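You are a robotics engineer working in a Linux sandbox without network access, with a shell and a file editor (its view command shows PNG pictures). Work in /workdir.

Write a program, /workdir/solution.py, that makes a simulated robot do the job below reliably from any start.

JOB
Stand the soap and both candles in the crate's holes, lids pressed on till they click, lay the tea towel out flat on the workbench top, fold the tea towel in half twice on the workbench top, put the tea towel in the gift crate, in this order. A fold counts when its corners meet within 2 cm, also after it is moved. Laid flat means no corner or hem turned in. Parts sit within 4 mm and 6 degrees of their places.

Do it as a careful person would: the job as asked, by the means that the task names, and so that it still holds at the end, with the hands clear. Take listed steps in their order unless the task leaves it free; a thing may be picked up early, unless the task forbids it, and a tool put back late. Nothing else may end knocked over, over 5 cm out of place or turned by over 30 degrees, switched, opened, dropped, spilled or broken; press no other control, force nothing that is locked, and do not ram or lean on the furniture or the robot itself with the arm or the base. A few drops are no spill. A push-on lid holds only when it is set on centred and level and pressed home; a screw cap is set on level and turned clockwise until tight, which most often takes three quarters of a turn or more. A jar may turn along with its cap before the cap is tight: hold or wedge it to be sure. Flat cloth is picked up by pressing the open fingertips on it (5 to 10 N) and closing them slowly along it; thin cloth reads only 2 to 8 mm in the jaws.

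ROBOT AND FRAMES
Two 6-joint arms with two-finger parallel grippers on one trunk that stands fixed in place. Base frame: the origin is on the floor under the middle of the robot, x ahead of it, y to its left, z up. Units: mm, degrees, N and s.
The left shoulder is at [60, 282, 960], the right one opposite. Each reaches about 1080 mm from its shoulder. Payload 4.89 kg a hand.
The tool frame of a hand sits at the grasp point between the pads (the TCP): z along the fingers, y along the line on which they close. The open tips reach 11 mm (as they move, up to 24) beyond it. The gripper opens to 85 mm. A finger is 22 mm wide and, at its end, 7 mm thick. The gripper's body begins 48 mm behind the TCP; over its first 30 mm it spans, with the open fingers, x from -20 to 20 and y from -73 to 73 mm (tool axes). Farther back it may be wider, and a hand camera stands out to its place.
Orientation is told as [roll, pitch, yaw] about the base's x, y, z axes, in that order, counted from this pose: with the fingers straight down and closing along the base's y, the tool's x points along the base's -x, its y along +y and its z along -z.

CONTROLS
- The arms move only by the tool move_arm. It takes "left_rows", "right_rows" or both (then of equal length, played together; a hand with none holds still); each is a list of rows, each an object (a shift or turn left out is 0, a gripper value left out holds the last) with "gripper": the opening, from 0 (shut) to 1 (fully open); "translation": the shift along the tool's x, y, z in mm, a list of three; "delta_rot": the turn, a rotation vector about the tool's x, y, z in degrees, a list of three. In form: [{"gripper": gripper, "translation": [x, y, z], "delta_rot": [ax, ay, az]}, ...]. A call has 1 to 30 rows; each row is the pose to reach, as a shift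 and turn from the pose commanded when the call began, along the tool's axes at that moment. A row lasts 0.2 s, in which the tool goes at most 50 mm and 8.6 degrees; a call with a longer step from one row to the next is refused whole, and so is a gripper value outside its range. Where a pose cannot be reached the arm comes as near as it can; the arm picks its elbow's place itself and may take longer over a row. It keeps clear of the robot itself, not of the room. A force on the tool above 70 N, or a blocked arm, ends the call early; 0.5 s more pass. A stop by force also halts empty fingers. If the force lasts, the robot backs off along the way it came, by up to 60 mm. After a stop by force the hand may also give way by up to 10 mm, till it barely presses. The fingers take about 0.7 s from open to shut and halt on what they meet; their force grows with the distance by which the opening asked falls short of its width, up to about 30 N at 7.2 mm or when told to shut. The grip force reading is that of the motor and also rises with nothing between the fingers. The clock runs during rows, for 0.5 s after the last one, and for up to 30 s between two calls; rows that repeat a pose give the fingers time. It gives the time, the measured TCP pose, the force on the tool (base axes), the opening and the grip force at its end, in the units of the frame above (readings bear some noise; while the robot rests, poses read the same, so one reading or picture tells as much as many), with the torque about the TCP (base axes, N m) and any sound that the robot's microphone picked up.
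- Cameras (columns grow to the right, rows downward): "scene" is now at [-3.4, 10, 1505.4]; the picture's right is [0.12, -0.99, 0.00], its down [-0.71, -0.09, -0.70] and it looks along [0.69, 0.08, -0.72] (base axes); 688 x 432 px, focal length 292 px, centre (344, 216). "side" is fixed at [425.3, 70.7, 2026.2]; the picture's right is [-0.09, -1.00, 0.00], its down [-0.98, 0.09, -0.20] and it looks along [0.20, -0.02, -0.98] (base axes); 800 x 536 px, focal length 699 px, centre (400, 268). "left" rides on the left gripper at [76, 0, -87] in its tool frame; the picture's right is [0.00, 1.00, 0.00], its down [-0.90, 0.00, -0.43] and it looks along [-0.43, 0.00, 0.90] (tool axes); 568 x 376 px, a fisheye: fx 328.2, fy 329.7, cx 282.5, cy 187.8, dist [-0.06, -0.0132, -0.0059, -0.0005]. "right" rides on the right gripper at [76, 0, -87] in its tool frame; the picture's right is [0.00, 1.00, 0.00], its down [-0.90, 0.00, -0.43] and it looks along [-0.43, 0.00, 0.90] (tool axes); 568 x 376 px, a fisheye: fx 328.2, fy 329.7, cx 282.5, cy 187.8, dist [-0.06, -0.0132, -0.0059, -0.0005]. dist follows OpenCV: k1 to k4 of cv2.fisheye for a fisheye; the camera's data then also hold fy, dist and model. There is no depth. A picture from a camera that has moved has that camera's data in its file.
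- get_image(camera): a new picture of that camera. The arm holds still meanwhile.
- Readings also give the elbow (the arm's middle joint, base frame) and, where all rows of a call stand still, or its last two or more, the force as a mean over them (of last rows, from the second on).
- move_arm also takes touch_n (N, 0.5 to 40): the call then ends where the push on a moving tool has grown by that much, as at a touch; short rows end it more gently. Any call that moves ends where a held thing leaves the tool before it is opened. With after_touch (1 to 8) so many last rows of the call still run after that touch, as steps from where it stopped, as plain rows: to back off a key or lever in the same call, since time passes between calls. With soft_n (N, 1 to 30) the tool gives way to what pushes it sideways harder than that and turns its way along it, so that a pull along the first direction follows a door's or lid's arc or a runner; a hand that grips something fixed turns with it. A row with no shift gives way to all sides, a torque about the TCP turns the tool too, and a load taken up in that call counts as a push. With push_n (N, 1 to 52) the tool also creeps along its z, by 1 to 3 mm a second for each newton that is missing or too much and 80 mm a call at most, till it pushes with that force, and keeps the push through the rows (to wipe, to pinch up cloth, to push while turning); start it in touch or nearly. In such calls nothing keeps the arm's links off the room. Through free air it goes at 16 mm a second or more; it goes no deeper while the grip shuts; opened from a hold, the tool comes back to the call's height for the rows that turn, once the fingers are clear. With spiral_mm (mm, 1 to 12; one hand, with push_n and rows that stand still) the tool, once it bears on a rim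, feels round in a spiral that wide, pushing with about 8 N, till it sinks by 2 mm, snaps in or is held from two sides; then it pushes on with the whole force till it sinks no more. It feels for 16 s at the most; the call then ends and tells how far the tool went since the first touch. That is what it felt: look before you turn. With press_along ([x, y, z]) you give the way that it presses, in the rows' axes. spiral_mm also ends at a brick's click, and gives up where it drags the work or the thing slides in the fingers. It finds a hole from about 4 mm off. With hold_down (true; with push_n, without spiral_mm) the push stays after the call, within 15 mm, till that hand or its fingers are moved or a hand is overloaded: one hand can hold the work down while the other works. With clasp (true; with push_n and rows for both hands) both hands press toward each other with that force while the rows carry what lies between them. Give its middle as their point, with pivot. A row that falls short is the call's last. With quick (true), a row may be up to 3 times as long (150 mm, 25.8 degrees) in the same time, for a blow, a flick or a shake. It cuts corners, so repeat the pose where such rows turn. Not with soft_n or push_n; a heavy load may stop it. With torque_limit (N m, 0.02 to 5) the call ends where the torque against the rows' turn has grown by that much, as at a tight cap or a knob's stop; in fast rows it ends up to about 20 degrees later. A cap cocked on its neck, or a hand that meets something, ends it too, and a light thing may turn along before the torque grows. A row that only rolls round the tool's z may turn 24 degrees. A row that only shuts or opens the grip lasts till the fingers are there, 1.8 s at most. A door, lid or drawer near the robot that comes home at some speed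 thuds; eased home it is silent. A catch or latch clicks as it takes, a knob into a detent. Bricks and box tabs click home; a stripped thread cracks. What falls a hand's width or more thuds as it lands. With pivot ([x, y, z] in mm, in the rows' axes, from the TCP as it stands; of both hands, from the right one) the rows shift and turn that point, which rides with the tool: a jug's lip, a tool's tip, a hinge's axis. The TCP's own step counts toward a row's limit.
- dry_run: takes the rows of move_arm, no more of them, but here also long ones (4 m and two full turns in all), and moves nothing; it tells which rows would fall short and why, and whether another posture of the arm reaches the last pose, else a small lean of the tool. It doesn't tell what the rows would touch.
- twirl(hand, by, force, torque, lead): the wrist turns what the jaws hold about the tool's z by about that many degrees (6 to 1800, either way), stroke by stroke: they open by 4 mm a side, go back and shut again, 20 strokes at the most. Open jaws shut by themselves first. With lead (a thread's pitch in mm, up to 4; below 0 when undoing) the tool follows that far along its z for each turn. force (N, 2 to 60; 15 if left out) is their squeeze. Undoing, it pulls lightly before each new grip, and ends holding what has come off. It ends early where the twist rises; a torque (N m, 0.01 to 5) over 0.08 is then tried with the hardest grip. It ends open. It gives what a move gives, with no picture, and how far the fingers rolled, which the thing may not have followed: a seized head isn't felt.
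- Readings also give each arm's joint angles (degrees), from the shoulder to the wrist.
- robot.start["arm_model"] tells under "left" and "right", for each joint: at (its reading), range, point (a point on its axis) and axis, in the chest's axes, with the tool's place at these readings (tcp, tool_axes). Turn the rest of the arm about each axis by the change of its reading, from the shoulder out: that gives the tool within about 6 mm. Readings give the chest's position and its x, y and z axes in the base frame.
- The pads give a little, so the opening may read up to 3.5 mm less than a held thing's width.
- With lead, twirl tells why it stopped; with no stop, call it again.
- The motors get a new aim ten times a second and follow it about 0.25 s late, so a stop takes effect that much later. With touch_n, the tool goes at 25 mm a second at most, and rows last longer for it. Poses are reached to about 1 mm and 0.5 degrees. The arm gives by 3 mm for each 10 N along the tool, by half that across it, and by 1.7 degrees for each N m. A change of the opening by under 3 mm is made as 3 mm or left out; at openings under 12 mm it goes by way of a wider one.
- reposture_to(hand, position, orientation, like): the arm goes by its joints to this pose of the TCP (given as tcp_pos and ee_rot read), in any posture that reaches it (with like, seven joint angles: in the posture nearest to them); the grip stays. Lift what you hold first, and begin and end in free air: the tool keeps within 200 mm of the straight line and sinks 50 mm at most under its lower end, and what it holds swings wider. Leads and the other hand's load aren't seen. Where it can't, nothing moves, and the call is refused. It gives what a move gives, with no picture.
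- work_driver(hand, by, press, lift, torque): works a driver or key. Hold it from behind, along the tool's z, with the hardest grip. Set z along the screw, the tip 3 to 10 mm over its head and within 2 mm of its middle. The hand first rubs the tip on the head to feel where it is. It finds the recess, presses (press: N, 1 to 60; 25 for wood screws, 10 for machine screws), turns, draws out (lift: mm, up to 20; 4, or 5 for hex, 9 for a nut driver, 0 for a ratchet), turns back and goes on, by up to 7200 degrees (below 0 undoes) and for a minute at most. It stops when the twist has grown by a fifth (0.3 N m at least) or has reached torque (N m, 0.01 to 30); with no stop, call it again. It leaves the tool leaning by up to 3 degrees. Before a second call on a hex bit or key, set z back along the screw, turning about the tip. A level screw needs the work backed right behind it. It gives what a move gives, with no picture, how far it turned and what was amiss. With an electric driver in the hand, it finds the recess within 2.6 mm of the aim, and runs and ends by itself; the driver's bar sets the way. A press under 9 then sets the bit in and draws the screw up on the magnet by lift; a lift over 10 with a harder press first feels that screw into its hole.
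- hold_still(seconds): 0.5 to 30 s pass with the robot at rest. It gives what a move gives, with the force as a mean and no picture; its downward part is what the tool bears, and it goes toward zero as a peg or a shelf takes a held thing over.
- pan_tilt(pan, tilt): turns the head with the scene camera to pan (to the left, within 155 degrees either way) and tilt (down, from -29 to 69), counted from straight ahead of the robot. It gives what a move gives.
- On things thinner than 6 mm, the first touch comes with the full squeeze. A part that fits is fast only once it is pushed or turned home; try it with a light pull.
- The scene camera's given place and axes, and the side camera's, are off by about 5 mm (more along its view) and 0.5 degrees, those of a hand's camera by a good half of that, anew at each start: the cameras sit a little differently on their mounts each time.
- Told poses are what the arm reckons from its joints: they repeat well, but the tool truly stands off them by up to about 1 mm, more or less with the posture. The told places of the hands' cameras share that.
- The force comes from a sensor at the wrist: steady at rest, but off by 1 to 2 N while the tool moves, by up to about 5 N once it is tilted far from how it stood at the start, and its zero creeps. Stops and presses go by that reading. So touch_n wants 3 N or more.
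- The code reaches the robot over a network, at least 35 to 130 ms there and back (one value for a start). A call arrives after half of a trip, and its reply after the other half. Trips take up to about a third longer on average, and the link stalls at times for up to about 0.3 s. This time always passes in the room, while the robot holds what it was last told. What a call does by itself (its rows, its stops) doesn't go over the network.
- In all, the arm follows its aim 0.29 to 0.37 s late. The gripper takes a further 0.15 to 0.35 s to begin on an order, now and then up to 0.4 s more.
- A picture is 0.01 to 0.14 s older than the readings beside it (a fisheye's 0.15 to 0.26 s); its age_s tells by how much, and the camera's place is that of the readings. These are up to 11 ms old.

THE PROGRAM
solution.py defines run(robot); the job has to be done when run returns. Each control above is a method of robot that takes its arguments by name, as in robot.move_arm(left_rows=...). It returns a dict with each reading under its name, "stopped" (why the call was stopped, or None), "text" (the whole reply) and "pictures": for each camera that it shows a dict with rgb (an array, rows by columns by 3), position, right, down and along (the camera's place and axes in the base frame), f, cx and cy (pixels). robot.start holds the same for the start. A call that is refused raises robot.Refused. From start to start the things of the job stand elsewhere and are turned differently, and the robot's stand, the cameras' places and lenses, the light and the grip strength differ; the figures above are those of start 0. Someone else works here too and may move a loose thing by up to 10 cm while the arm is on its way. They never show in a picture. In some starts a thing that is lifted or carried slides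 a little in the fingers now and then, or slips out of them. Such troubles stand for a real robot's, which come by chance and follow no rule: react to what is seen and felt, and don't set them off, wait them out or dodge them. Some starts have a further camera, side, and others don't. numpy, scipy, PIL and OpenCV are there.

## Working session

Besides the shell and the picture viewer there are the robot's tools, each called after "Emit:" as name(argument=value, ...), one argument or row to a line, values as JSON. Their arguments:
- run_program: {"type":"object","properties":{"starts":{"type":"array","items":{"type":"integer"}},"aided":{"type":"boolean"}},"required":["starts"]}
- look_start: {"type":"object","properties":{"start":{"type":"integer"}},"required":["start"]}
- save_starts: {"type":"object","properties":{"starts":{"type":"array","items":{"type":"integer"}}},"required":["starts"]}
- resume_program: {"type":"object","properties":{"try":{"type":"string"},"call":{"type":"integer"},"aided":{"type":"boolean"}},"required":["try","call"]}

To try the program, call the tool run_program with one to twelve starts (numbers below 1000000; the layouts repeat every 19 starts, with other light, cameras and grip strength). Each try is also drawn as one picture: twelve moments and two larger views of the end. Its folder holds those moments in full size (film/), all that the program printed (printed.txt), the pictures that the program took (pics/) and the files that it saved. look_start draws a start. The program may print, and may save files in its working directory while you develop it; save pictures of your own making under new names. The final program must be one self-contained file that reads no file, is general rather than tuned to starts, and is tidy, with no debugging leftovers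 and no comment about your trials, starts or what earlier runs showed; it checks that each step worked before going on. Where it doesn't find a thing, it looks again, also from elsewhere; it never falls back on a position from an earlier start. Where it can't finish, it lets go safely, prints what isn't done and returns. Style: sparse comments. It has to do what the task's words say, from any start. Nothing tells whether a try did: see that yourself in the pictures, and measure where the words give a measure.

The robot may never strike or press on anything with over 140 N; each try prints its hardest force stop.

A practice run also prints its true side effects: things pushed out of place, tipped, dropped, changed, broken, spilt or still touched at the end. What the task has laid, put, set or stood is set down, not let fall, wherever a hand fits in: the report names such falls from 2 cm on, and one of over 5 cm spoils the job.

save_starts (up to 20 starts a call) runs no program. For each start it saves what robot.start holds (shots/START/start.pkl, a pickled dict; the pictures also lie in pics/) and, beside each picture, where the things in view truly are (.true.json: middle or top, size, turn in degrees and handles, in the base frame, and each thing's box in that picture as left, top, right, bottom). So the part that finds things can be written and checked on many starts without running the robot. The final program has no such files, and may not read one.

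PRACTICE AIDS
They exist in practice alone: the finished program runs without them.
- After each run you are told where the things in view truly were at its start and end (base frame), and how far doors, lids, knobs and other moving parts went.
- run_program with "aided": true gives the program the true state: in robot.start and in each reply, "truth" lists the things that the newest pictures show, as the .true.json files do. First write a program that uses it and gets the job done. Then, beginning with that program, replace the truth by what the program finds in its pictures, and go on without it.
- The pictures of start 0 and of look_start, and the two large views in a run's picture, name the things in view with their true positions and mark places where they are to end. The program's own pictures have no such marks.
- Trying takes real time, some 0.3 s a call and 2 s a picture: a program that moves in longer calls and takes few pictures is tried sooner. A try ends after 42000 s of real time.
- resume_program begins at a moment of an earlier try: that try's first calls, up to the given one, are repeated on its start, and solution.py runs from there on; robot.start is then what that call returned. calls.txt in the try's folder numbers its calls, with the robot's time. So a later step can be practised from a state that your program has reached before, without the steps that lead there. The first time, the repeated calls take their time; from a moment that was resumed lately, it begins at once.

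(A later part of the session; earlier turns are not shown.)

View /workdir/viz/m.png

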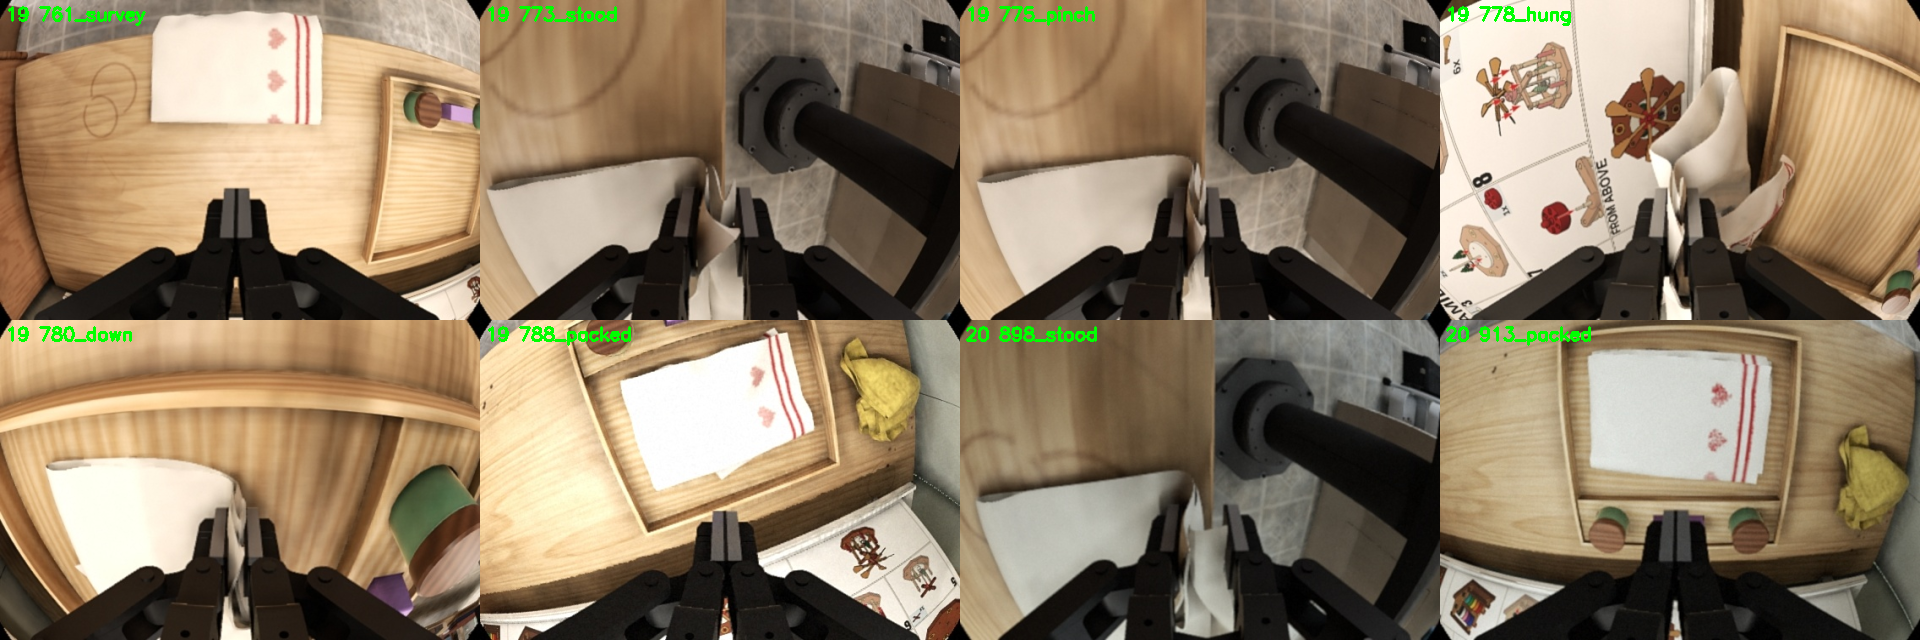

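```bash
cd /workdir; wc -l src/*; cat dev/full.sh; cat dev/exp_common*; cat src/a_geom*; cat src/b_motion*
```

```text
    86 src/a_geom.py
   310 src/b_motion.py
   165 src/c_camera.py
   318 src/d_sight.py
   477 src/e_parts.py
   260 src/f_cloth.py
   387 src/g_towel.py
   299 src/h_fold.py
    76 src/z_main.py
  2378 total
#!/bin/bash
# full build with logging: full.sh [extra.py]
cd /workdir; cat $(ls src/[a-z]_*.py) dev/exp_common.py > solution.py
echo 'Arms=XArms; run=guarded(run)' >> solution.py; [ -n "$1" ] && cat $1 >> solution.py; python3 -m py_compile solution.py; date
import time
ARMS=[]
def LOG(*a):
    f=lambda v: np.round(v,1).tolist() if isinstance(v,(np.ndarray,float,np.floating)) else v
    print('%.0f'%ARMS[0].state.get('t',0),'c%d'%ARMS[0].n,*[f(v) for v in a],file=open('log.txt','a'))
_init=Trouble.__init__
def _logged(self,*a): _init(self,*a); LOG('TROUBLE',*a)
Trouble.__init__=_logged
class XArms(Arms):
    dt=0;n=0
    def __init__(self,robot): super().__init__(robot); ARMS.append(self)
    def call(self,name,**kw):
        t=time.time(); o=super().call(name,**kw); self.dt=time.time()-t
        self.n=getattr(self,'n',0)+1
        return o
    def shot(self,camera):
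        sh=super().shot(camera)
        self.n+=1; self.k=self.n
        import pickle
        pickle.dump((sh,getattr(self,'bench',None)),open('shot%03d.pkl'%self.k,'wb')) if 0 else pickle.dump(dict(sh=dict(sh.__dict__),bench=self.bench and (self.bench.front,self.bench.right)),open('shot%03d.pkl'%self.k,'wb'))
        return sh
    def show(s,tag,hs=HANDS):
        o=s.state
        print(tag,'t',o.get('t'),'real %.0f'%s.dt,('STOP '+o['stopped'][:70]) if o.get('stopped') else '',*[(h[0],o[h+'_tcp_pos'],o[h+'_wrist_force'],o[h+'_finger_gap']) for h in hs],flush=True)
    def tw(s,cam='scene',tag=''):
        o=s.robot.get_image(camera=cam)
        t=[t for t in o['truth'] if t['name']=='tea towel']
        if t: print('   towel',tag,str(t[0]['own_corners']).replace('.0',''),t[0]['lies_open'],t[0]['top_z'],flush=True)
        return np.array(t[0]['own_corners']) if t else None
def setup(robot):
    a=XArms(robot)
    T=robot.start.get('truth') or []
    if not any(t['name']=='workbench top' for t in T): T=robot.get_image(camera='scene')['truth']
    b=[t for t in T if t['name']=='workbench top'][0]
    a.bench=Bench(b['top'][0]-229.5,b['top'][1]-590,740.0)
    a.truth=T
    return a
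def lean_for(a,hand,p,yaws,pitches=(0,10,-10,20,-20,30,-30,40,-40,50),margin=15,alone=True):
    for pt in pitches:
        for y in yaws:
            if a.clearance({hand:(p,tool(y,pt))},alone)>margin: return y,pt
    raise Trouble('no lean %s %s %s'%(hand,p,yaws))
def tcp_for(xy,z,R,gap):
    """TCP so that the tips' lowest edge is at xy,z"""
    x=R[:,0]; e=-11*x*np.clip(x[2]/0.15,-1,1)
    return at(xy,z)-tip_reach(gap)*R[:,2]-e
def pinch(a,hand,xy,R,g=55,push=7,pics=True,n=8):
    p=tcp_for(xy,743,R,g)
    a.move({hand:(p+[0,0,60],R,g)})
    if pics: a.tw(hand)
    a.move({hand:(p,R,g)},step=20)
    a.fingers({hand:[g]*3+list(np.linspace(g,0,n+1)[1:])},push_n=push); a.show('pinched',[hand])
    if pics: a.tw(hand)
CAM_AT=np.array([76.0,0,-87]); CAM_AX=np.array([-0.4307,0,0.9025])
def look_pose(target,d,yaw,pitch):
    R=tool(yaw,pitch); return np.asarray(target,float)-R@(CAM_AT+d*CAM_AX),R
def thing(T,name): return [t for t in T if t['name']==name and 'centre' in t]
def TW(a,tag,cam='scene'):
    o=a.robot.get_image(camera=cam); a.n+=1
    cv2.imwrite('v%03d_%s.jpg'%(a.n,tag),o['pictures'][cam]['rgb'][:,:,::-1])
    t=[t for t in o.get('truth',[]) if t['name']=='tea towel']
    B=a.bench
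    if t: LOG('TW',tag,(np.array(t[0]['own_corners'])-[B.front,B.right,740]).round().astype(int).tolist(),t[0]['lies_open'],t[0]['top_z']-740)
    return np.array(t[0]['own_corners'])[:,:2] if t else None
def keep(a,P,**kw):
    import pickle
    return dict(bench=(float(a.bench.front),float(a.bench.right)),crate=np.round([*P.crate.xy,P.crate.yaw],1).tolist(),mounts={h:m.round(2).tolist() for h,m in a.mounts.items()},**kw)
def guarded(f):
    def run(robot):
        try: f(robot)
        except Exception as e:
            import traceback
            LOG('CRASH',repr(e)[:200],' '.join('%s:%d'%(q.name,q.lineno) for q in traceback.extract_tb(e.__traceback__)))
    return run
def restore(robot,st,n=0):
    a=XArms(robot); a.n=n; a.bench=Bench(*st['bench'],740.0); a.mounts={h:np.array(m) for h,m in st['mounts'].items()}
    P=Packer(a); P.crate=Crate(st['crate'][:2],st['crate'][2]); a.bench.loose=P.crate.walls()
    return a,P
import contextlib
import copy
import dataclasses
import itertools
import math

import cv2
import numpy as np
from scipy import ndimage, optimize
from scipy.spatial.transform import Rotation

HANDS = ("left", "right")
SIDE = {"left": 1.0, "right": -1.0}
OTHER = {"left": "right", "right": "left"}
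UP = np.array([0.0, 0.0, 1.0])
FINGERS_DOWN = np.diag([-1.0, 1.0, -1.0])
FULL_GAP = 85.0
GRIP = 20.0
BENCH_TOP = 740.0
TIME_LIMIT = 2200.0
CAMERA_AT = np.array([76.0, 0.0, -87.0])
CAMERA_AXIS = np.array([-0.4307, 0.0, 0.9025])


class Trouble(Exception):
    """A step did not work."""


def unit(v):
    v = np.asarray(v, float)
    return v / max(np.linalg.norm(v), 1e-9)


def dist(a, b):
    return float(np.linalg.norm(np.asarray(a, float) - np.asarray(b, float)))


def heading(deg):
    return np.array([math.cos(math.radians(deg)), math.sin(math.radians(deg))])


def bearing(v):
    return math.degrees(math.atan2(v[1], v[0]))


def wrap(deg, period=360.0):
    return (deg + period / 2) % period - period / 2


def normal(v):
    return np.array([-v[1], v[0]])


def at(xy, z):
    return np.array([xy[0], xy[1], z], float)


def turned(axis, deg):
    return Rotation.from_rotvec(unit(axis) * math.radians(deg)).as_matrix()


def tool(yaw=0.0, pitch=0.0, roll=0.0):
    """Fingers down; pitch swings them toward heading(yaw), roll to the left of it."""
    return Rotation.from_euler("ZYX", [yaw, -pitch, roll], degrees=True).as_matrix() @ FINGERS_DOWN


def stood_up(r):
    """The nearest turn of the hand with the fingers straight down."""
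    axis = np.cross(r[:, 2], -UP)
    return turned(axis, math.degrees(math.atan2(np.linalg.norm(axis), -r[2, 2]))) @ r


def angle_between(r0, r1):
    return math.degrees(math.acos(np.clip((np.trace(r0.T @ r1) - 1) / 2, -1, 1)))


def tip_reach(gap):
    """How far the fingertips stand beyond the TCP at an opening."""
    return 24.0 - 57.0 * (1 - math.sqrt(1 - (max(gap / 2 - 5.5, 0) / 57.0) ** 2))


def tips_on(point, r, gap):
    """The TCP at which the lowest edge of the fingertips lies on a point."""
    return np.asarray(point, float) - tip_reach(gap) * r[:, 2] + 11 * r[:, 0] * np.clip(r[2, 0] / 0.15, -1, 1)


# ---------------------------------------------------------------- arms

def arm_posture(hand, p, r):
    """For one or many poses: spheres that cover the arm, elbow up; the wrist's roll; whether it gets there."""
    s = SIDE[hand]
    x, y, z = np.moveaxis(r, -1, 0)
    wrist = p - 242.0 * z
    base = np.array([60.0, 420.0 * s, 960.0]) + 0 * wrist
    d = wrist - base
    rho = np.hypot(d[..., :1], d[..., 1:2])
    phi = np.arctan2(d[..., 1:2], d[..., :1]) + s * np.arcsin(134.5 / np.maximum(rho, 135))
    ahead = np.concatenate([np.cos(phi), np.sin(phi), 0 * phi], -1)
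    out = s * np.cross(UP, ahead)
    link = s * np.cross(z, out)
    size = np.linalg.norm(link, axis=-1, keepdims=True)
    link = link / np.maximum(size, 1e-6)
    knuckle = wrist - 100.0 * link
    run, rise = ((knuckle - base) * ahead).sum(-1, keepdims=True), (knuckle - base)[..., 2:]
    c = (run ** 2 + rise ** 2 - 425.0 ** 2 - 392.2 ** 2) / (2 * 425.0 * 392.2)
    lift = np.arctan2(rise, run) + np.arctan2(392.2 * np.sqrt(np.maximum(1 - c ** 2, 0)), 425.0 + 392.2 * c)
    elbow = base + 425.0 * (np.cos(lift) * ahead + np.sin(lift) * UP)
    spin = np.degrees(np.arctan2((np.cross(x, link) * z).sum(-1), -(link * x).sum(-1)))
    links = [(base - 138 * out, elbow - 138 * out, 62, 9), (elbow - 158 * out, elbow - 7 * out, 65, 4),
             (elbow - 7 * out, knuckle + 127 * out, 45, 14), (knuckle + 148 * out, knuckle, 53, 6),
             (knuckle - 15 * link, wrist, 48, 5), (wrist - 15 * z, p - 130 * z, 46, 5),
             (p - 92 * z - 40 * y, p - 92 * z + 40 * y, 32, 5), (p - 62 * z - 52 * y, p - 62 * z + 52 * y, 21, 8),
             (p - 108 * z + 40 * x, p - 100 * z + 84 * x, 25, 4)]
    centres = np.concatenate([np.linspace(a, b, n, axis=-2) for a, b, _, n in links], -2)
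    radii = np.concatenate([np.full(n, float(radius)) for _, _, radius, n in links])
    reached = ((rho > 170) & (size > 0.25) & (c > -0.9) & (c < 0.95))[..., 0] & (abs(spin) < 168)
    return centres, radii, spin, reached


def apart(centres, radii, others):
    """Least distance between two arms, from the middle of the forearms on."""
    centres, radii, others = centres[..., 19:, :], radii[19:], others[19:]
    squares = ((centres ** 2).sum(-1)[..., None] + (others ** 2).sum(-1) - 2 * centres @ others.T).clip(0)
    return (np.sqrt(squares) - radii[:, None] - radii).min((-1, -2)) - 15


class Bench:
    """The workbench and the furniture around it, as boxes along the base's axes."""

    DEPTH, WIDTH = 459.0, 1180.0

    def __init__(self, front, right, top):
        self.front, self.right, self.top = front, right, top
        self.back, self.left = front + self.DEPTH, right + self.WIDTH
        self.ledge = front + 368
        f, r, l, z = front, right, self.left, top
        self.boxes = np.array([
            [f - 8, r - 10, z - 40, f + 600, l + 10, z],
            [f - 54, r - 900, 0, f + 600, r - 25, 2200],
            [f - 85, r - 900, 0, f, r - 150, 2200],
            [f - 50, l + 12, 0, f + 600, l + 130, 2400],
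            [f + 368, r + 125, z, f + 600, l - 125, z + 115],
            [f + 390, r, z, f + 600, l, z + 230],
            [f + 420, r, z, f + 600, l, 2400],
            [f + 288, r + 80, z + 505, f + 600, l - 80, z + 900]])
        self.loose = []

    def gap(self, centres, radii):
        squares = np.inf
        for box in self.boxes:
            outside = np.maximum(np.maximum(box[:3] - centres, centres - box[3:]), 0)
            squares = np.minimum(squares, np.einsum("...i,...i", outside, outside))
        gaps = np.sqrt(squares)
        low = centres[..., 2] < self.top + 180
        for solid in self.loose if low.any() else ():
            gaps[low] = np.minimum(gaps[low], solid.gap(centres[low]))
        return (gaps - radii).min(-1)


class Arms:
    """Moves the hands to poses in the base frame and keeps the arms off the furniture."""

    def __init__(self, robot):
        self.robot = robot
        self.state = robot.start
        self.bench = None
        self.mounts = {}
        self.clicks = 0

    def call(self, name, **arguments):
        try:
            self.state = getattr(self.robot, name)(**arguments)
        except self.robot.Refused as refusal:
            raise Trouble(f"{name} was refused: {refusal}") from refusal
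        self.clicks += any(sound in str(self.state.get("heard")) for sound in ("snap", "click"))
        return self.state

    def pos(self, hand):
        return np.array(self.state[hand + "_tcp_pos"], float)

    def rot(self, hand):
        return Rotation.from_euler("xyz", self.state[hand + "_ee_rot"], degrees=True).as_matrix() @ FINGERS_DOWN

    def pose(self, hand):
        return self.pos(hand), self.rot(hand)

    def gap(self, hand):
        return float(self.state[hand + "_finger_gap"])

    def force(self, hand):
        return np.array(self.state[hand + "_wrist_force"], float)

    def room(self, hand, p, r, other=None):
        """For one or many poses: the arm's distance from the furniture, and from the other arm at its pose."""
        centres, radii, _, reached = arm_posture(hand, p, r)
        least = self.bench.gap(centres, radii)
        if other is not None:
            least = np.minimum(least, apart(centres, radii, arm_posture(OTHER[hand], *other[:2])[0]))
        return np.where(reached, least, -1000.0)

    def clearance(self, poses):
        return min(float(self.room(hand, np.asarray(p, float), r, poses.get(OTHER[hand], self.pose(OTHER[hand]))))
                   for hand, (p, r, *_) in poses.items())

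    def plan(self, waypoints, step=45.0, swing=8.0, start=None):
        """Rows of poses through waypoints, each a dict of hand: (position, rotation[, gap])."""
        hands = {hand for w in waypoints for hand in w}
        now = {hand: (start[hand][:2] if start and hand in start else self.pose(hand)) for hand in hands}
        rows = []
        for w in waypoints:
            legs = {}
            for hand in hands:
                p0, r0 = now[hand]
                p1, r1, *gap = w.get(hand, now[hand])
                legs[hand] = (p0, np.asarray(p1, float), r0, *self.swing_and_spin(hand, p0, r0, p1, r1), gap)
                now[hand] = (np.asarray(p1, float), r1)
            n = max(max(dist(p0, p1) / step, math.hypot(np.linalg.norm(lean), spin) / swing)
                    for p0, p1, _, lean, spin, _ in legs.values())
            n = max(1, math.ceil(n))
            for f in np.arange(1, n + 1) / n:
                rows.append({hand: (p0 + f * (p1 - p0),
                                    Rotation.from_rotvec(f * lean, degrees=True).as_matrix() @ r0
                                    @ turned(UP, f * spin), *gap)
                             for hand, (p0, p1, r0, lean, spin, gap) in legs.items()})
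        return rows

    @staticmethod
    def swing_and_spin(hand, p0, r0, p1, r1):
        """Splits a turn into a lean of the fingers and a roll that stays in the wrist's range."""
        axis = np.cross(r0[:, 2], r1[:, 2])
        lean = unit(axis) * math.degrees(math.atan2(np.linalg.norm(axis), r0[:, 2] @ r1[:, 2]))
        rest = (Rotation.from_rotvec(lean, degrees=True).as_matrix() @ r0).T @ r1
        spin = math.degrees(math.atan2(rest[1, 0], rest[0, 0]))
        needed = arm_posture(hand, np.asarray(p1, float), r1)[2] - arm_posture(hand, p0, r0)[2]
        return lean, spin + 360 * round((needed - spin) / 360)

    def bend(self, rows, free_end=False):
        """Leans and turns the hands about their fingertips, as little as keeps the arms clear; None if nothing does."""
        start = {hand: self.pose(hand) for hand in rows[0]}
        rows = [dict(row) for row in (start, *rows) for _ in range(2)]
        for hand in sorted(start, reverse=True):
            others = [self.pose(OTHER[hand]) if len(start) == 1 else row["right"] if hand == "left" else None
                      for row in rows]
            least = min(11.0, self.clearance({hand: start[hand]}) - 1)
            if not free_end:
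                least = min(least, max(self.room(hand, *rows[-1][hand][:2], others[-1]) - 1, 0.0))
            for beam in (100, 900):
                path = self.lean_along(hand, [row[hand] for row in rows], others, least, beam, free_end)
                if path:
                    break
            else:
                return None
            for row, pose in zip(rows, path):
                row[hand] = (*pose, *row[hand][2:])
        return [row for last, row in zip([start, *rows], rows)
                if any(dist(last[hand][0], row[hand][0]) + angle_between(last[hand][1], row[hand][1]) > 0.1
                       for hand in row)] or rows[-1:]

    def lean_along(self, hand, poses, others, least, beam, free_end):
        """The cheapest walk over a lattice of leans and turns, a step at the most from pose to pose."""
        shape, spacing = (15, 15, 7), np.array([8.0, 8.0, 15.0])
        cells = np.indices(shape).reshape(3, -1).T - np.array(shape) // 2
        turns = (Rotation.from_rotvec(cells * spacing * [1, 1, 0], degrees=True)
                 * Rotation.from_rotvec(cells * spacing * [0, 0, 1], degrees=True)).as_matrix()
        effort = np.linalg.norm(cells * spacing, axis=1)
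        change = 14.0 * abs(np.indices((3, 3, 3)) - 1).sum(0)

        def leaned(pose, k):
            r = turns[k] @ pose[1]
            return pose[0] + GRIP * (pose[1][:, 2] - r[..., 2]), r

        totals = [np.where(effort == 0, 0.0, 1e9)]
        for pose, other in zip(poses, others):
            cost = effort + ndimage.grey_erosion(totals[-1].reshape(shape), structure=-change, mode="nearest").ravel()
            tried = np.argsort(cost)[:min(beam, (cost < 1e9).sum())]
            room = self.room(hand, *leaned(pose, tried), other)
            if not (room >= least).any():
                return None
            totals.append(np.full(len(cells), 1e9))
            totals[-1][tried] = np.where(room >= least, cost[tried] + 3 * (25 - room.clip(0, 25)), 1e9)
        k = np.argmin(totals[-1] if free_end else effort)
        if totals[-1][k] >= 1e9:
            return None
        path = []
        for pose, total in zip(poses[::-1], totals[-2::-1]):
            path.append(leaned(pose, k))
            steps = abs(cells - cells[k])
            k = np.argmin(np.where(steps.max(1) <= 1, total + 14.0 * steps.sum(1), np.inf))
        return path[::-1]

    def play(self, rows, **options):
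        """Plays rows of poses; returns why they were stopped, if they were."""
        for first in range(0, len(rows), 30):
            arguments = {}
            for hand in rows[0]:
                p0, r0 = self.pose(hand)
                arguments[hand + "_rows"] = []
                for row in rows[first:first + 30]:
                    p, r, *gap = row[hand]
                    entry = {"translation": (r0.T @ (p - p0)).tolist(),
                             "delta_rot": Rotation.from_matrix(r0.T @ r).as_rotvec(degrees=True).tolist()}
                    if gap:
                        entry["gripper"] = min(1.0, gap[0] / FULL_GAP)
                    arguments[hand + "_rows"].append(entry)
            stopped = self.call("move_arm", **arguments, **options)["stopped"]
            if stopped:
                return stopped
            last = rows[first:first + 30][-1]
            if "push_n" not in options and any(dist(self.pos(hand), pose[0]) > 15 for hand, pose in last.items()):
                LOG("SHORT", [(self.pos(hand) - pose[0]).round().tolist() for hand, pose in last.items()], self.state["text"][-300:].replace("\n", " "))
                return "the arm fell short"
        return None

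    def is_clear(self, rows, margin):
        ends = [self.clearance(poses) for poses in ({hand: self.pose(hand) for hand in rows[0]}, rows[-1])]
        least = min(margin, ends[0] - 1, max(ends[1] - 1, 0.0))
        return all(self.clearance(row) >= least for row in rows)

    def move(self, *waypoints, step=45.0, swing=8.0, settle=0, **options):
        rows = self.plan(waypoints, step, swing)
        if not self.is_clear(rows, 2.0):
            raise Trouble("the way is not clear")
        return self.play(rows + rows[-1:] * settle, **options)

    def route(self, goal, step=45.0):
        """Rows through free air to the poses, if need be by way of the open space over the bench's front."""
        bench = self.bench
        detours = [[]]
        for back, height, upright in ((130, 200, False), (130, 260, True), (20, 300, True), (-90, 330, True)):
            legs = []
            for poses in ({hand: self.pose(hand) for hand in goal}, goal):
                legs.append({hand: ([min(p[0], bench.front + back), max(p[1], bench.right + 130) if upright else p[1],
                                     max(p[2], bench.top + height)], stood_up(r) if upright else r)
                             for hand, (p, r, *_) in poses.items()})
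            detours += [legs[:1], legs[1:], legs]
        for margin in (16.0, 9.0):
            for detour in detours:
                rows = self.plan([*detour, goal], step)
                if self.is_clear(rows, margin):
                    return rows
        for detour in detours[0], detours[3]:
            rows = self.bend(self.plan([*detour, goal], step)) if self.clearance(goal) > 0 else None
            if rows is not None:
                return self.plan(rows, step)
        return None

    def travel(self, goal, step=45.0, settle=0):
        rows = self.route(goal, step)
        if rows is None:
            raise Trouble("no clear way was found")
        stopped = self.play(rows + rows[-1:] * settle)
        if stopped:
            raise Trouble(stopped)

    def lower(self, hand, by, touch, step=4.0, **options):
        """Straight down, till the hand meets something; tells whether it did."""
        p, r = self.pose(hand)
        return self.play(self.plan([{hand: (p - by * UP, r)}], step), touch_n=touch, **options) is not None

    def press(self, hand, force, rows=6, **options):
        self.call("move_arm", **{hand + "_rows": [{}] * rows}, push_n=force,
                  press_along=(self.rot(hand).T @ -UP).tolist(), **options)

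    def rise(self, hand, by, step=30.0):
        """Up, and toward the robot where the ledge is in the way."""
        p, r = self.pose(hand)
        for back in (0.0, 0.3, 0.7):
            rows = self.plan([{hand: (p + [-back * by, 0, by], r)}], step)
            if self.is_clear(rows, 2.0) and self.clearance(rows[-1]) > 0:
                return self.play(rows)
        return self.play(self.plan([{hand: (p - by * r[:, 2], r)}], step))

    def fingers(self, gaps, **options):
        """Plays finger openings, a list for each hand, with the hands where they are."""
        return self.call("move_arm", **{hand + "_rows": [{"gripper": min(1.0, float(g) / FULL_GAP)} for g in gs]
                                        for hand, gs in gaps.items()}, **options)["stopped"]

    def shot(self, camera):
        data = self.robot.get_image(camera=camera)["pictures"][camera]
        return Shot(data, {hand: self.pose(hand) for hand in HANDS}, {hand: self.gap(hand) for hand in HANDS},
                    camera if camera in HANDS else None, self.mounts.get(camera))

    def look(self, hand, target, away, yaw=0.0, spread=45, gap=FULL_GAP, side=UP):
        """A picture of a point from that far away, from as nearly that side as the room allows."""
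        sight = turned([0, 1, 0], 13 if gap < 40 else 0) @ CAMERA_AXIS
        turns = [(tool(yaw + dy, pitch, roll), abs(dy)) for dy in range(-spread, spread + 1, 15)
                 for pitch in (-22, -11, -2, 8, 18, 28) for roll in (0, -12, 12, -24, 24, -36, 36)]
        turns.sort(key=lambda turn: math.degrees(math.acos(-0.999 * unit(side) @ turn[0] @ sight)) + 0.3 * turn[1])
        for r, _ in turns:
            p = np.asarray(target, float) - r @ (CAMERA_AT + away * sight)
            if self.clearance({hand: (p, r)}) > 16 and self.route({hand: (p, r)}) is not None:
                self.travel({hand: (p, r, gap)}, settle=3 if abs(gap - self.gap(hand)) < 5 else 5)
                return self.shot(hand)
        return None
```

```bash
cd /workdir; cat src/g_towel*
```

```text
# ---------------------------------------------------------------- handling the towel

class ClothHands:
    """Pinches up the towel, carries it and sets it down."""

    def __init__(self, arms, packer):
        self.arms, self.packer, self.bench = arms, packer, arms.bench
        self.held = {}

    def left_end(self):
        return min(self.packer.crate.rim()[0][:, 1].min(), self.bench.right + 700)

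    def cloth_in(self, shot):
        if shot is None:
            return None
        rim = self.packer.crate.box((0, 0), (160, 160), 0).rim(40)[0]
        shot.hide([at(xy, z) for xy in rim for z in (BENCH_TOP, Crate.RIM + 5)])
        for part in self.packer.packed():
            shot.hide(part.hull())
        cloth = Cloth(shot, self.bench)
        return cloth if cloth.found else None

    def see(self, hand, xy, away, yaw=0.0, spread=45):
        return self.cloth_in(self.arms.look(hand, at(xy, self.bench.top), away, yaw, spread, gap=0.0))

    def survey(self, *views):
        """Looks over the free part of the bench, and from other places if the towel is not seen."""
        front, right = self.bench.front, self.bench.right
        for hand, x, y, away in (*views, ("right", 176, self.left_end() - right - 290, 560), ("right", 176, 220, 480),
                                 ("left", 176, 480, 520)):
            self.packer.park(OTHER[hand])
            cloth = self.see(hand, (front + x, right + y), away, spread=15)
            if cloth:
                TW(self.arms, "survey", hand)
                return cloth
        raise Trouble("the towel was not found")

    def check_holds(self):
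        if any(self.arms.gap(hand) < 1.0 for hand in self.held):
            raise Trouble("the towel slipped out")

    def gather(self, hands, force):
        """Presses the open fingertips on the cloth and slowly shuts them."""
        arms = self.arms
        for _ in range(6):
            arms.call("move_arm", **{hand + "_rows": [{}] * 5 for hand in hands}, push_n=force)
            shares = [*np.linspace(1, 0, 2 + int(max(map(arms.gap, hands)) / 7))[1:], 0, 0]
            if not arms.fingers({hand: [share * arms.gap(hand) for share in shares] for hand in hands}, push_n=force):
                return
            LOG("cut", [arms.gap(hand) for hand in hands], arms.state["stopped"][:60])
        raise Trouble("the fingers did not get along the towel")

    def pinch_pose(self, hand, corner, widest):
        """The most upright pose that pinches a corner with both fingertips on the bench, its opening and its turn."""
        options, pinches = [], corner.pinches()
        for k, (xy, way, width) in enumerate(pinches):
            askew = range(-widest, widest + 1, 15) if k == len(pinches) - 1 else (0,)
            for turn, flip, pitch in itertools.product(askew, (0, 180), (0, 10, -10, 20, -20, 30, -30, 40, -40)):
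                r = tool(bearing(way) + turn + flip, pitch)
                options.append((50 * k + abs(turn) + 0.2 * flip + 0.7 * abs(pitch),
                                tips_on(at(xy, self.bench.top + 3), r, width), r, width, turn + flip))
        costs, p, r, widths, turns = map(np.array, zip(*sorted(options, key=lambda option: option[0])))
        room = np.minimum(*(self.arms.room(hand, p + lift * UP, r, self.arms.pose(OTHER[hand])) for lift in (-6, 60)))
        for k in np.flatnonzero(room > 12)[:6]:
            if self.arms.route({hand: (p[k] + 60 * UP, r[k])}) is not None:
                return p[k], r[k], widths[k], turns[k]
        return None

    def look_closer(self, hand, corner):
        """The corner as the hand sees it from right above; the same one, if that is no news."""
        cloth = self.cloth_in(self.arms.shot(hand))
        if cloth is None:
            return corner
        seen = cloth.corner_near(corner.tip, 25)
        LOG("take", hand, corner.tip - [self.bench.front, self.bench.right], corner.true, seen.true, seen.tip - corner.tip)
        if dist(seen.tip, corner.tip) > 30:
            raise Trouble("the towel is not where it was")
        if not seen.true or seen.inward @ corner.inward < 0.5:
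            return corner
        return corner if corner.true and dist(seen.tip, corner.tip) < 3 and seen.edge @ corner.edge > 0.98 else seen

    def take(self, hand, corner, widest=45):
        """Pinches up a corner; tells whether there is room for that."""
        arms = self.arms
        for attempt in range(4):
            pose = self.pinch_pose(hand, corner, widest)
            if pose is None:
                LOG("no pose", corner.tip - [self.bench.front, self.bench.right], corner.inward)
                return False
            p, r, width, turn = pose
            arms.travel({hand: (p + 60 * UP, r, width)}, settle=3)
            aimed, corner = corner, self.look_closer(hand, corner)
            if corner is not aimed and attempt < 2:
                continue
            arms.move({hand: (p + 6 * UP, r)}, step=15)
            self.gather([hand], 7 + attempt)
            LOG("pinched", hand, width, turn, round(angle_between(r, stood_up(r))), arms.gap(hand))
            if arms.gap(hand) >= 1.0:
                self.held[hand] = turn
                return True
            arms.rise(hand, 50)
        raise Trouble("the towel could not be pinched")

    def touch_poses(self, strokes):
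        """For each hand the most upright turn in which its shut fingers can wipe from one point to another."""
        options = sorted((abs(pitch) + abs(roll) + 0.05 * abs(yaw), yaw, pitch, roll) for yaw in range(-90, 91, 30)
                         for pitch in (0, 10, 20, 30) for roll in (0, -15, 15, -30, 30))
        r = np.array([tool(0, pitch, roll) @ turned(UP, -yaw) for _, yaw, pitch, roll in options])
        for inward in (0, 30, 60):
            paths = {hand: np.array([[tips_on(at(xy - [0, SIDE[hand] * inward], self.bench.top + z), each, 0.0) for each in r]
                                     for xy, z in ((start, 50), (start, 0), (end, 0), (end, 50))])
                     for hand, (start, end) in strokes.items()}
            fitting = {hand: np.flatnonzero(np.min([self.arms.room(hand, p, r) for p in path], axis=0) > 10)[:25]
                       for hand, path in paths.items()}
            for picks in sorted(itertools.product(*fitting.values()), key=sum):
                steps = [{hand: (paths[hand][i, k], r[k], 0.0) for hand, k in zip(strokes, picks)} for i in range(4)]
                if min(map(self.arms.clearance, steps)) > 10:
                    return steps
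        raise Trouble("there is no room to smooth the towel")

    def wipe(self, strokes, force=5.0):
        """Sets the fingertips on the cloth and draws it along."""
        arms = self.arms
        above, start, end, _ = self.touch_poses(strokes)
        arms.travel(above, settle=2)
        arms.move({hand: (p + 5 * UP, r) for hand, (p, r, _) in start.items()}, step=15)
        arms.fingers({hand: [0.0] * 5 for hand in strokes}, push_n=force)
        rows = arms.plan([{hand: (arms.pos(hand) + end[hand][0] - start[hand][0], arms.rot(hand)) for hand in strokes}], 6)
        arms.play(rows + rows[-1:] * 2, push_n=force)
        LOG("wiped", [(arms.pos(h) - end[h][0]).round(1).tolist() for h in strokes], [arms.force(h).round().tolist() for h in strokes])
        arms.move({hand: (arms.pos(hand) + 45 * UP, arms.rot(hand)) for hand in strokes}, step=15)

    def grip(self, hand):
        return self.arms.pos(hand) + GRIP * self.arms.rot(hand)[:, 2]

    def holding(self, hand, point, inward, dip):
        """The pose that has the pinch at a point, with the held corner's cloth leading inward and dipping."""
        r = turned(at(normal(heading(inward)), 0), dip) @ tool(inward + self.held[hand])
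        return np.asarray(point, float) - GRIP * r[:, 2], r

    def carry(self, waypoints, step=25.0, free_end=True, settle=0):
        arms = self.arms
        rows = arms.bend(arms.plan(waypoints, step, 7.0), free_end)
        if rows is None:
            raise Trouble("there is no room to carry the towel")
        rows = arms.plan(rows, 1.5 * step, 8.0)
        stopped = arms.play(rows + rows[-1:] * settle)
        if stopped:
            raise Trouble(stopped)
        self.check_holds()

    def both(self, x, y, height, span):
        """Both pinches in a line, with its middle at y."""
        return {hand: self.holding(hand, [x, y + SIDE[hand] * span / 2, self.bench.top + height], -SIDE[hand] * 90, 10)
                for hand in HANDS}

    def shake(self, times):
        poses = {hand: self.arms.pose(hand) for hand in self.held}
        rows = [{hand: (p + lift * UP, r) for hand, (p, r) in poses.items()} for lift in [40, -40] * times + [0] * 5]
        if self.arms.is_clear(rows, 8.0):
            self.arms.play(rows, quick=True)
        self.check_holds()

    def put_down(self, *hands):
        """Lowers what the hands hold onto the bench, well away from its front edge, and lets go."""
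        arms, bench = self.arms, self.bench
        for hand in hands:
            if arms.gap(hand) < 1.0 and hand in self.held:
                self.let_go(hand)
        hands = [hand for hand in hands if hand in self.held]
        if not hands:
            return
        grips = {hand: self.grip(hand) for hand in hands}
        if max(grip[2] for grip in grips.values()) > bench.top + 30:
            spots = {hand: [np.clip(grip[0], bench.front + 220, bench.front + 290),
                            np.clip(grip[1], bench.right + 100, self.left_end() - 50)] for hand, grip in grips.items()}
            for high in (True, False):
                with contextlib.suppress(Trouble):
                    self.carry([{hand: (at(spots[hand], z) - GRIP * r[:, 2], r) for hand in hands
                                 for z, r in [(grips[hand][2], arms.rot(hand)) if high else
                                              (bench.top + 20, stood_up(arms.rot(hand)))]}])
        self.let_go(*hands)

    def let_go(self, *hands):
        self.arms.fingers({hand: [15.0, 30.0, 45.0, 45.0] for hand in hands})
        for hand in hands:
            self.held.pop(hand, None)
            self.arms.rise(hand, 80, 20)


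class Spreader(ClothHands):
    """Lays the towel out flat, to the right of the crate."""

    afresh = again = 0

    def take_any(self, cloth, attempt):
        """Gets the right hand on a true corner, or else on some end; draws the heap out if it lies too near the side."""
        corners = sorted((c for c in cloth.corners if c.true), key=lambda c: c.tip[0])
        if attempt % 3 < 2 and corners and self.take("right", corners[attempt % 3 % len(corners)], 90):
            return True
        rim = cloth.outline[cloth.real][::30]
        spots = [cloth.rim_at(tip) for tip in rim[np.argsort(-rim @ heading(90 + 25 * (attempt % 3)))][:8]]
        if cloth.middle[1] > self.bench.right + 200:
            return any(self.take("right", spot, 90) for spot in spots)
        for hand, spot in ((hand, spot) for hand in ("right", "left") for spot in spots):
            self.packer.park(OTHER[hand])
            if self.take(hand, spot, 90):
                r = self.arms.rot(hand)
                self.carry([{hand: (at(xy, self.bench.top + z) - GRIP * r[:, 2], r)} for xy, z in (
                    (self.grip(hand), 25), ([self.bench.front + 220, self.bench.right + 430], 25))], 20)
                self.let_go(hand)
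                break
        return False

    def hang(self):
        """Hangs the towel from the right hand; gives how far it hangs down."""
        arms, bench = self.arms, self.bench
        arms.rise("right", 50, 20)
        top = np.array([bench.front + 175, bench.right + 330, bench.top + 570])
        half = at((self.grip("right") + top) / 2, bench.top + 240)
        self.carry([{"right": self.holding("right", point, 90, 40)} for point in (half, top)], 30)
        self.shake(3)
        for yaw, pitch in ((-88, 52), (-80, 52), (-88, 40), (-75, 40)):
            r = tool(yaw, pitch)
            p = at(top[:2] - 370 * heading(yaw), bench.top + 270) - r @ CAMERA_AT
            if arms.clearance({"left": (p, r)}) > 15 and arms.route({"left": (p, r)}) is not None:
                arms.travel({"left": (p, r, FULL_GAP)}, settle=4)
                end = hanging_end(arms.shot("left"), bench, top)
                TW(arms, "hang")
                LOG("end", None if end is None else end - [bench.front, bench.right, bench.top])
                self.packer.park("left")
                self.check_holds()
                if end is not None:
                    return top[2] - end[2]
        return TOWEL_LONG

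    def trail(self, length):
        """Drags the hanging towel's lowest corner over the bench, so that it comes to lie open."""
        bench = self.bench
        x, y = bench.front + 175, self.left_end() - 80
        self.carry([{"right": self.holding("right", [x, y, bench.top + length + 40], 90, 40)}], 20, settle=5)
        self.carry([{"right": self.holding("right", [x, to, bench.top + length - down], 90, 40)}
                    for to, down in ((y - 60, 20), (y - 150, 80), (y - 260, 110), (bench.right + 140, 115))], 22)
        TW(self.arms, "trail")
        return np.array([x, bench.right + 330])

    def take_diagonal(self):
        """From any hold of the right hand to a hand on each of two opposite corners."""
        for _ in range(3):
            length = self.hang()
            end = self.trail(length)
            hand = "left" if length > 455 else "right"
            if hand == "right":
                self.put_down("right")
            cloth = self.see(hand, end, 360)
            if cloth is None or not self.take(hand, cloth.end_toward(heading(90), 150), 60):
                raise Trouble("the towel's end was not found")
            if hand == "left":
                return
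        raise Trouble("no corner of the towel was caught")

    def stretch(self):
        """Lifts both held corners and draws them apart till the cloth stays taut; gives the span."""
        arms, bench = self.arms, self.bench
        span = np.clip(dist(*map(self.grip, HANDS)), 370, 410) - 20
        for hand in HANDS:
            if arms.pos(hand)[2] < bench.top + 60:
                arms.rise(hand, 40, 20)
        self.carry([self.both(bench.front + 170, bench.right + 200 + span / 2, 350, span)], settle=2)
        way, last = unit(self.grip("left") - self.grip("right")), 0.0
        for _ in range(4):
            p, r = arms.pose("left")
            taut = arms.move({"left": (p + (585 - dist(*map(self.grip, HANDS))) * way, r)}, step=4, touch_n=5)
            span = dist(*map(self.grip, HANDS))
            LOG("span", span, bool(taut), [arms.force(hand).round().tolist() for hand in HANDS], [arms.gap(h) for h in HANDS])
            if not taut:
                raise Trouble("the towel slipped out")
            arms.move({"left": (arms.pos("left") - 16 * way, r)})
            self.shake(2)
            if span < last + 8 or span > 520:
                break
            last = span
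        return span

    def change_corner(self, span):
        """Lays the doubled towel down, and moves one hand on to the corner of its upper half."""
        front, y = self.bench.front, self.left_end() - 29 - max(span, 480) / 2
        self.carry([self.both(front + x, y + aside, height, span - 18)
                    for x, aside, height in ((50, 60, 320), (60, 40, 240), (160, 0, 150), (300, 0, 60))], 22, settle=2)
        cloth = self.cloth_in(self.arms.shot("scene"))
        TW(self.arms, "laid")
        if cloth is None or not cloth.real.any():
            raise Trouble("the towel's corners were not seen")
        tips = cloth.tips(y)
        if dist(*tips.values()) > 390:
            raise Trouble("the towel shows a long edge")
        hand = cloth.upper_tip(tips)
        self.put_down(hand)
        cloth = self.see(hand, tips[hand] + [20, 0], 330)
        LOG("apex", hand, tips[hand] - [front, y])
        if cloth is None or not self.take(hand, cloth.corner_near(cloth.tips(y)[hand], 50)):
            raise Trouble("the towel's corner was not found")

    @staticmethod
    def long_edges(cloth):
        """The right and left corners of long edges that lie open across the bench, the front one first."""
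        true = sorted((c for c in cloth.corners if c.true), key=lambda c: c.tip[1])
        return sorted(((a, b) for a, b in itertools.combinations(true, 2) if 370 < dist(a.tip, b.tip) < TOWEL_LONG + 12
                       and min(a.edge @ unit(b.tip - a.tip), b.edge @ unit(a.tip - b.tip), a.hem @ b.hem,
                               unit(b.tip - a.tip)[1]) > 0.7), key=lambda pair: pair[0].tip[0])

    def take_long_edge(self, right, left):
        if max(right.tip[0], left.tip[0]) > self.bench.front + 290:
            spots = {hand: c.tip + 35 * c.edge + 100 * c.hem for hand, c in zip(HANDS, (left, right))}
            self.wipe({hand: (xy, xy - [75, 0]) for hand, xy in spots.items()})
            right, left = [(right, left), *self.long_edges(self.survey())][-1]
        if not (self.take("right", right, 15) and self.take("left", left, 15)):
            raise Trouble("there is no room to take the towel")

    def lay(self, span):
        """Draws the hanging towel toward the robot and down; if it lies open, lets its held edge hang over the front."""
        arms, front, y = self.arms, self.bench.front, self.left_end() - 300
        self.carry([self.both(front + 340, y, 325, span - 10)], 15, settle=5)
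        TW(arms, "before")
        self.carry([self.both(front + x, y, height, span - 8) for x, height in ((295, 280), (190, 165), (80, 50))], 20, settle=2)
        cloth = self.cloth_in(arms.shot("scene"))
        TW(arms, "midlay")
        if cloth is None or not cloth.reaches_back(front + 278, y, span - 20):
            return False
        self.carry([self.both(front + x, y, height, span - 8) for x, height in ((20, 22), (-14, 10), (-36, 4))], 18, settle=2)
        arms.fingers({hand: [15.0, 30.0, 45.0, 45.0, 45.0] for hand in HANDS})
        self.held.clear()
        self.carry([{hand: (arms.pos(hand) + [-20, 0, 70], arms.rot(hand)) for hand in HANDS}], 20)
        return True

    def open_out(self):
        """From a hold of both hands, corner by corner till the towel can be laid open."""
        for last in (False, False, True):
            span = self.stretch()
            if 340 < span < 490 and self.lay(span):
                return
            if last or span < 340:
                raise Trouble("the hands are not on a long edge")
            self.change_corner(span)

    def draw_back(self, cloth):
        """Draws the open towel by its back corners till all of it lies on the bench."""
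        strokes = {}
        for hand in HANDS:
            end = cloth.end_toward(heading(45 * SIDE[hand]))
            half = cloth.outline[SIDE[hand] * (cloth.outline[:, 1] - cloth.middle[1]) > 100]
            start = end.tip + 32 * end.inward
            strokes[hand] = start, start + [self.bench.front + 342 - half[:, 0].max(initial=end.tip[0]), 4 * SIDE[hand]]
        LOG("draw back", *[np.array(s) - [self.bench.front, self.bench.right] for s in strokes.values()])
        self.wipe(strokes)

    def overhangs(self, cloth):
        """Whether the towel lies open with its front edge over that of the bench."""
        at_front = cloth.outline[cloth.outline[:, 0] < self.bench.front + 9]
        return len(at_front) > 30 and np.ptp(cloth.outline[:, 1]) > 340 and cloth.outline[:, 0].max() < self.bench.front + 350

    def spread(self):
        """Works on the towel till it is seen to lie flat; gives its frame."""
        while self.arms.state["t"] < TIME_LIMIT:
            cloth = self.survey()
            try:
                for _ in range(3):
                    if self.overhangs(cloth):
                        self.draw_back(cloth)
                        cloth = self.survey()
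                frame = Frame(cloth)
                if frame.shows(0):
                    return frame
                edges = self.long_edges(cloth) if cloth.area > 0.5 * TOWEL_LONG * TOWEL_SHORT else []
                if edges and self.again < 3:
                    self.again += 1
                    self.take_long_edge(*edges[(self.again - 1) % len(edges)])
                else:
                    self.afresh, self.again = self.afresh + 1, 0
                    if not self.take_any(cloth, self.afresh - 1):
                        continue
                    self.take_diagonal()
                self.open_out()
            except Trouble:
                TW(self.arms, "trouble")
                self.put_down(*self.held)
        raise Trouble("the towel could not be laid flat")
```

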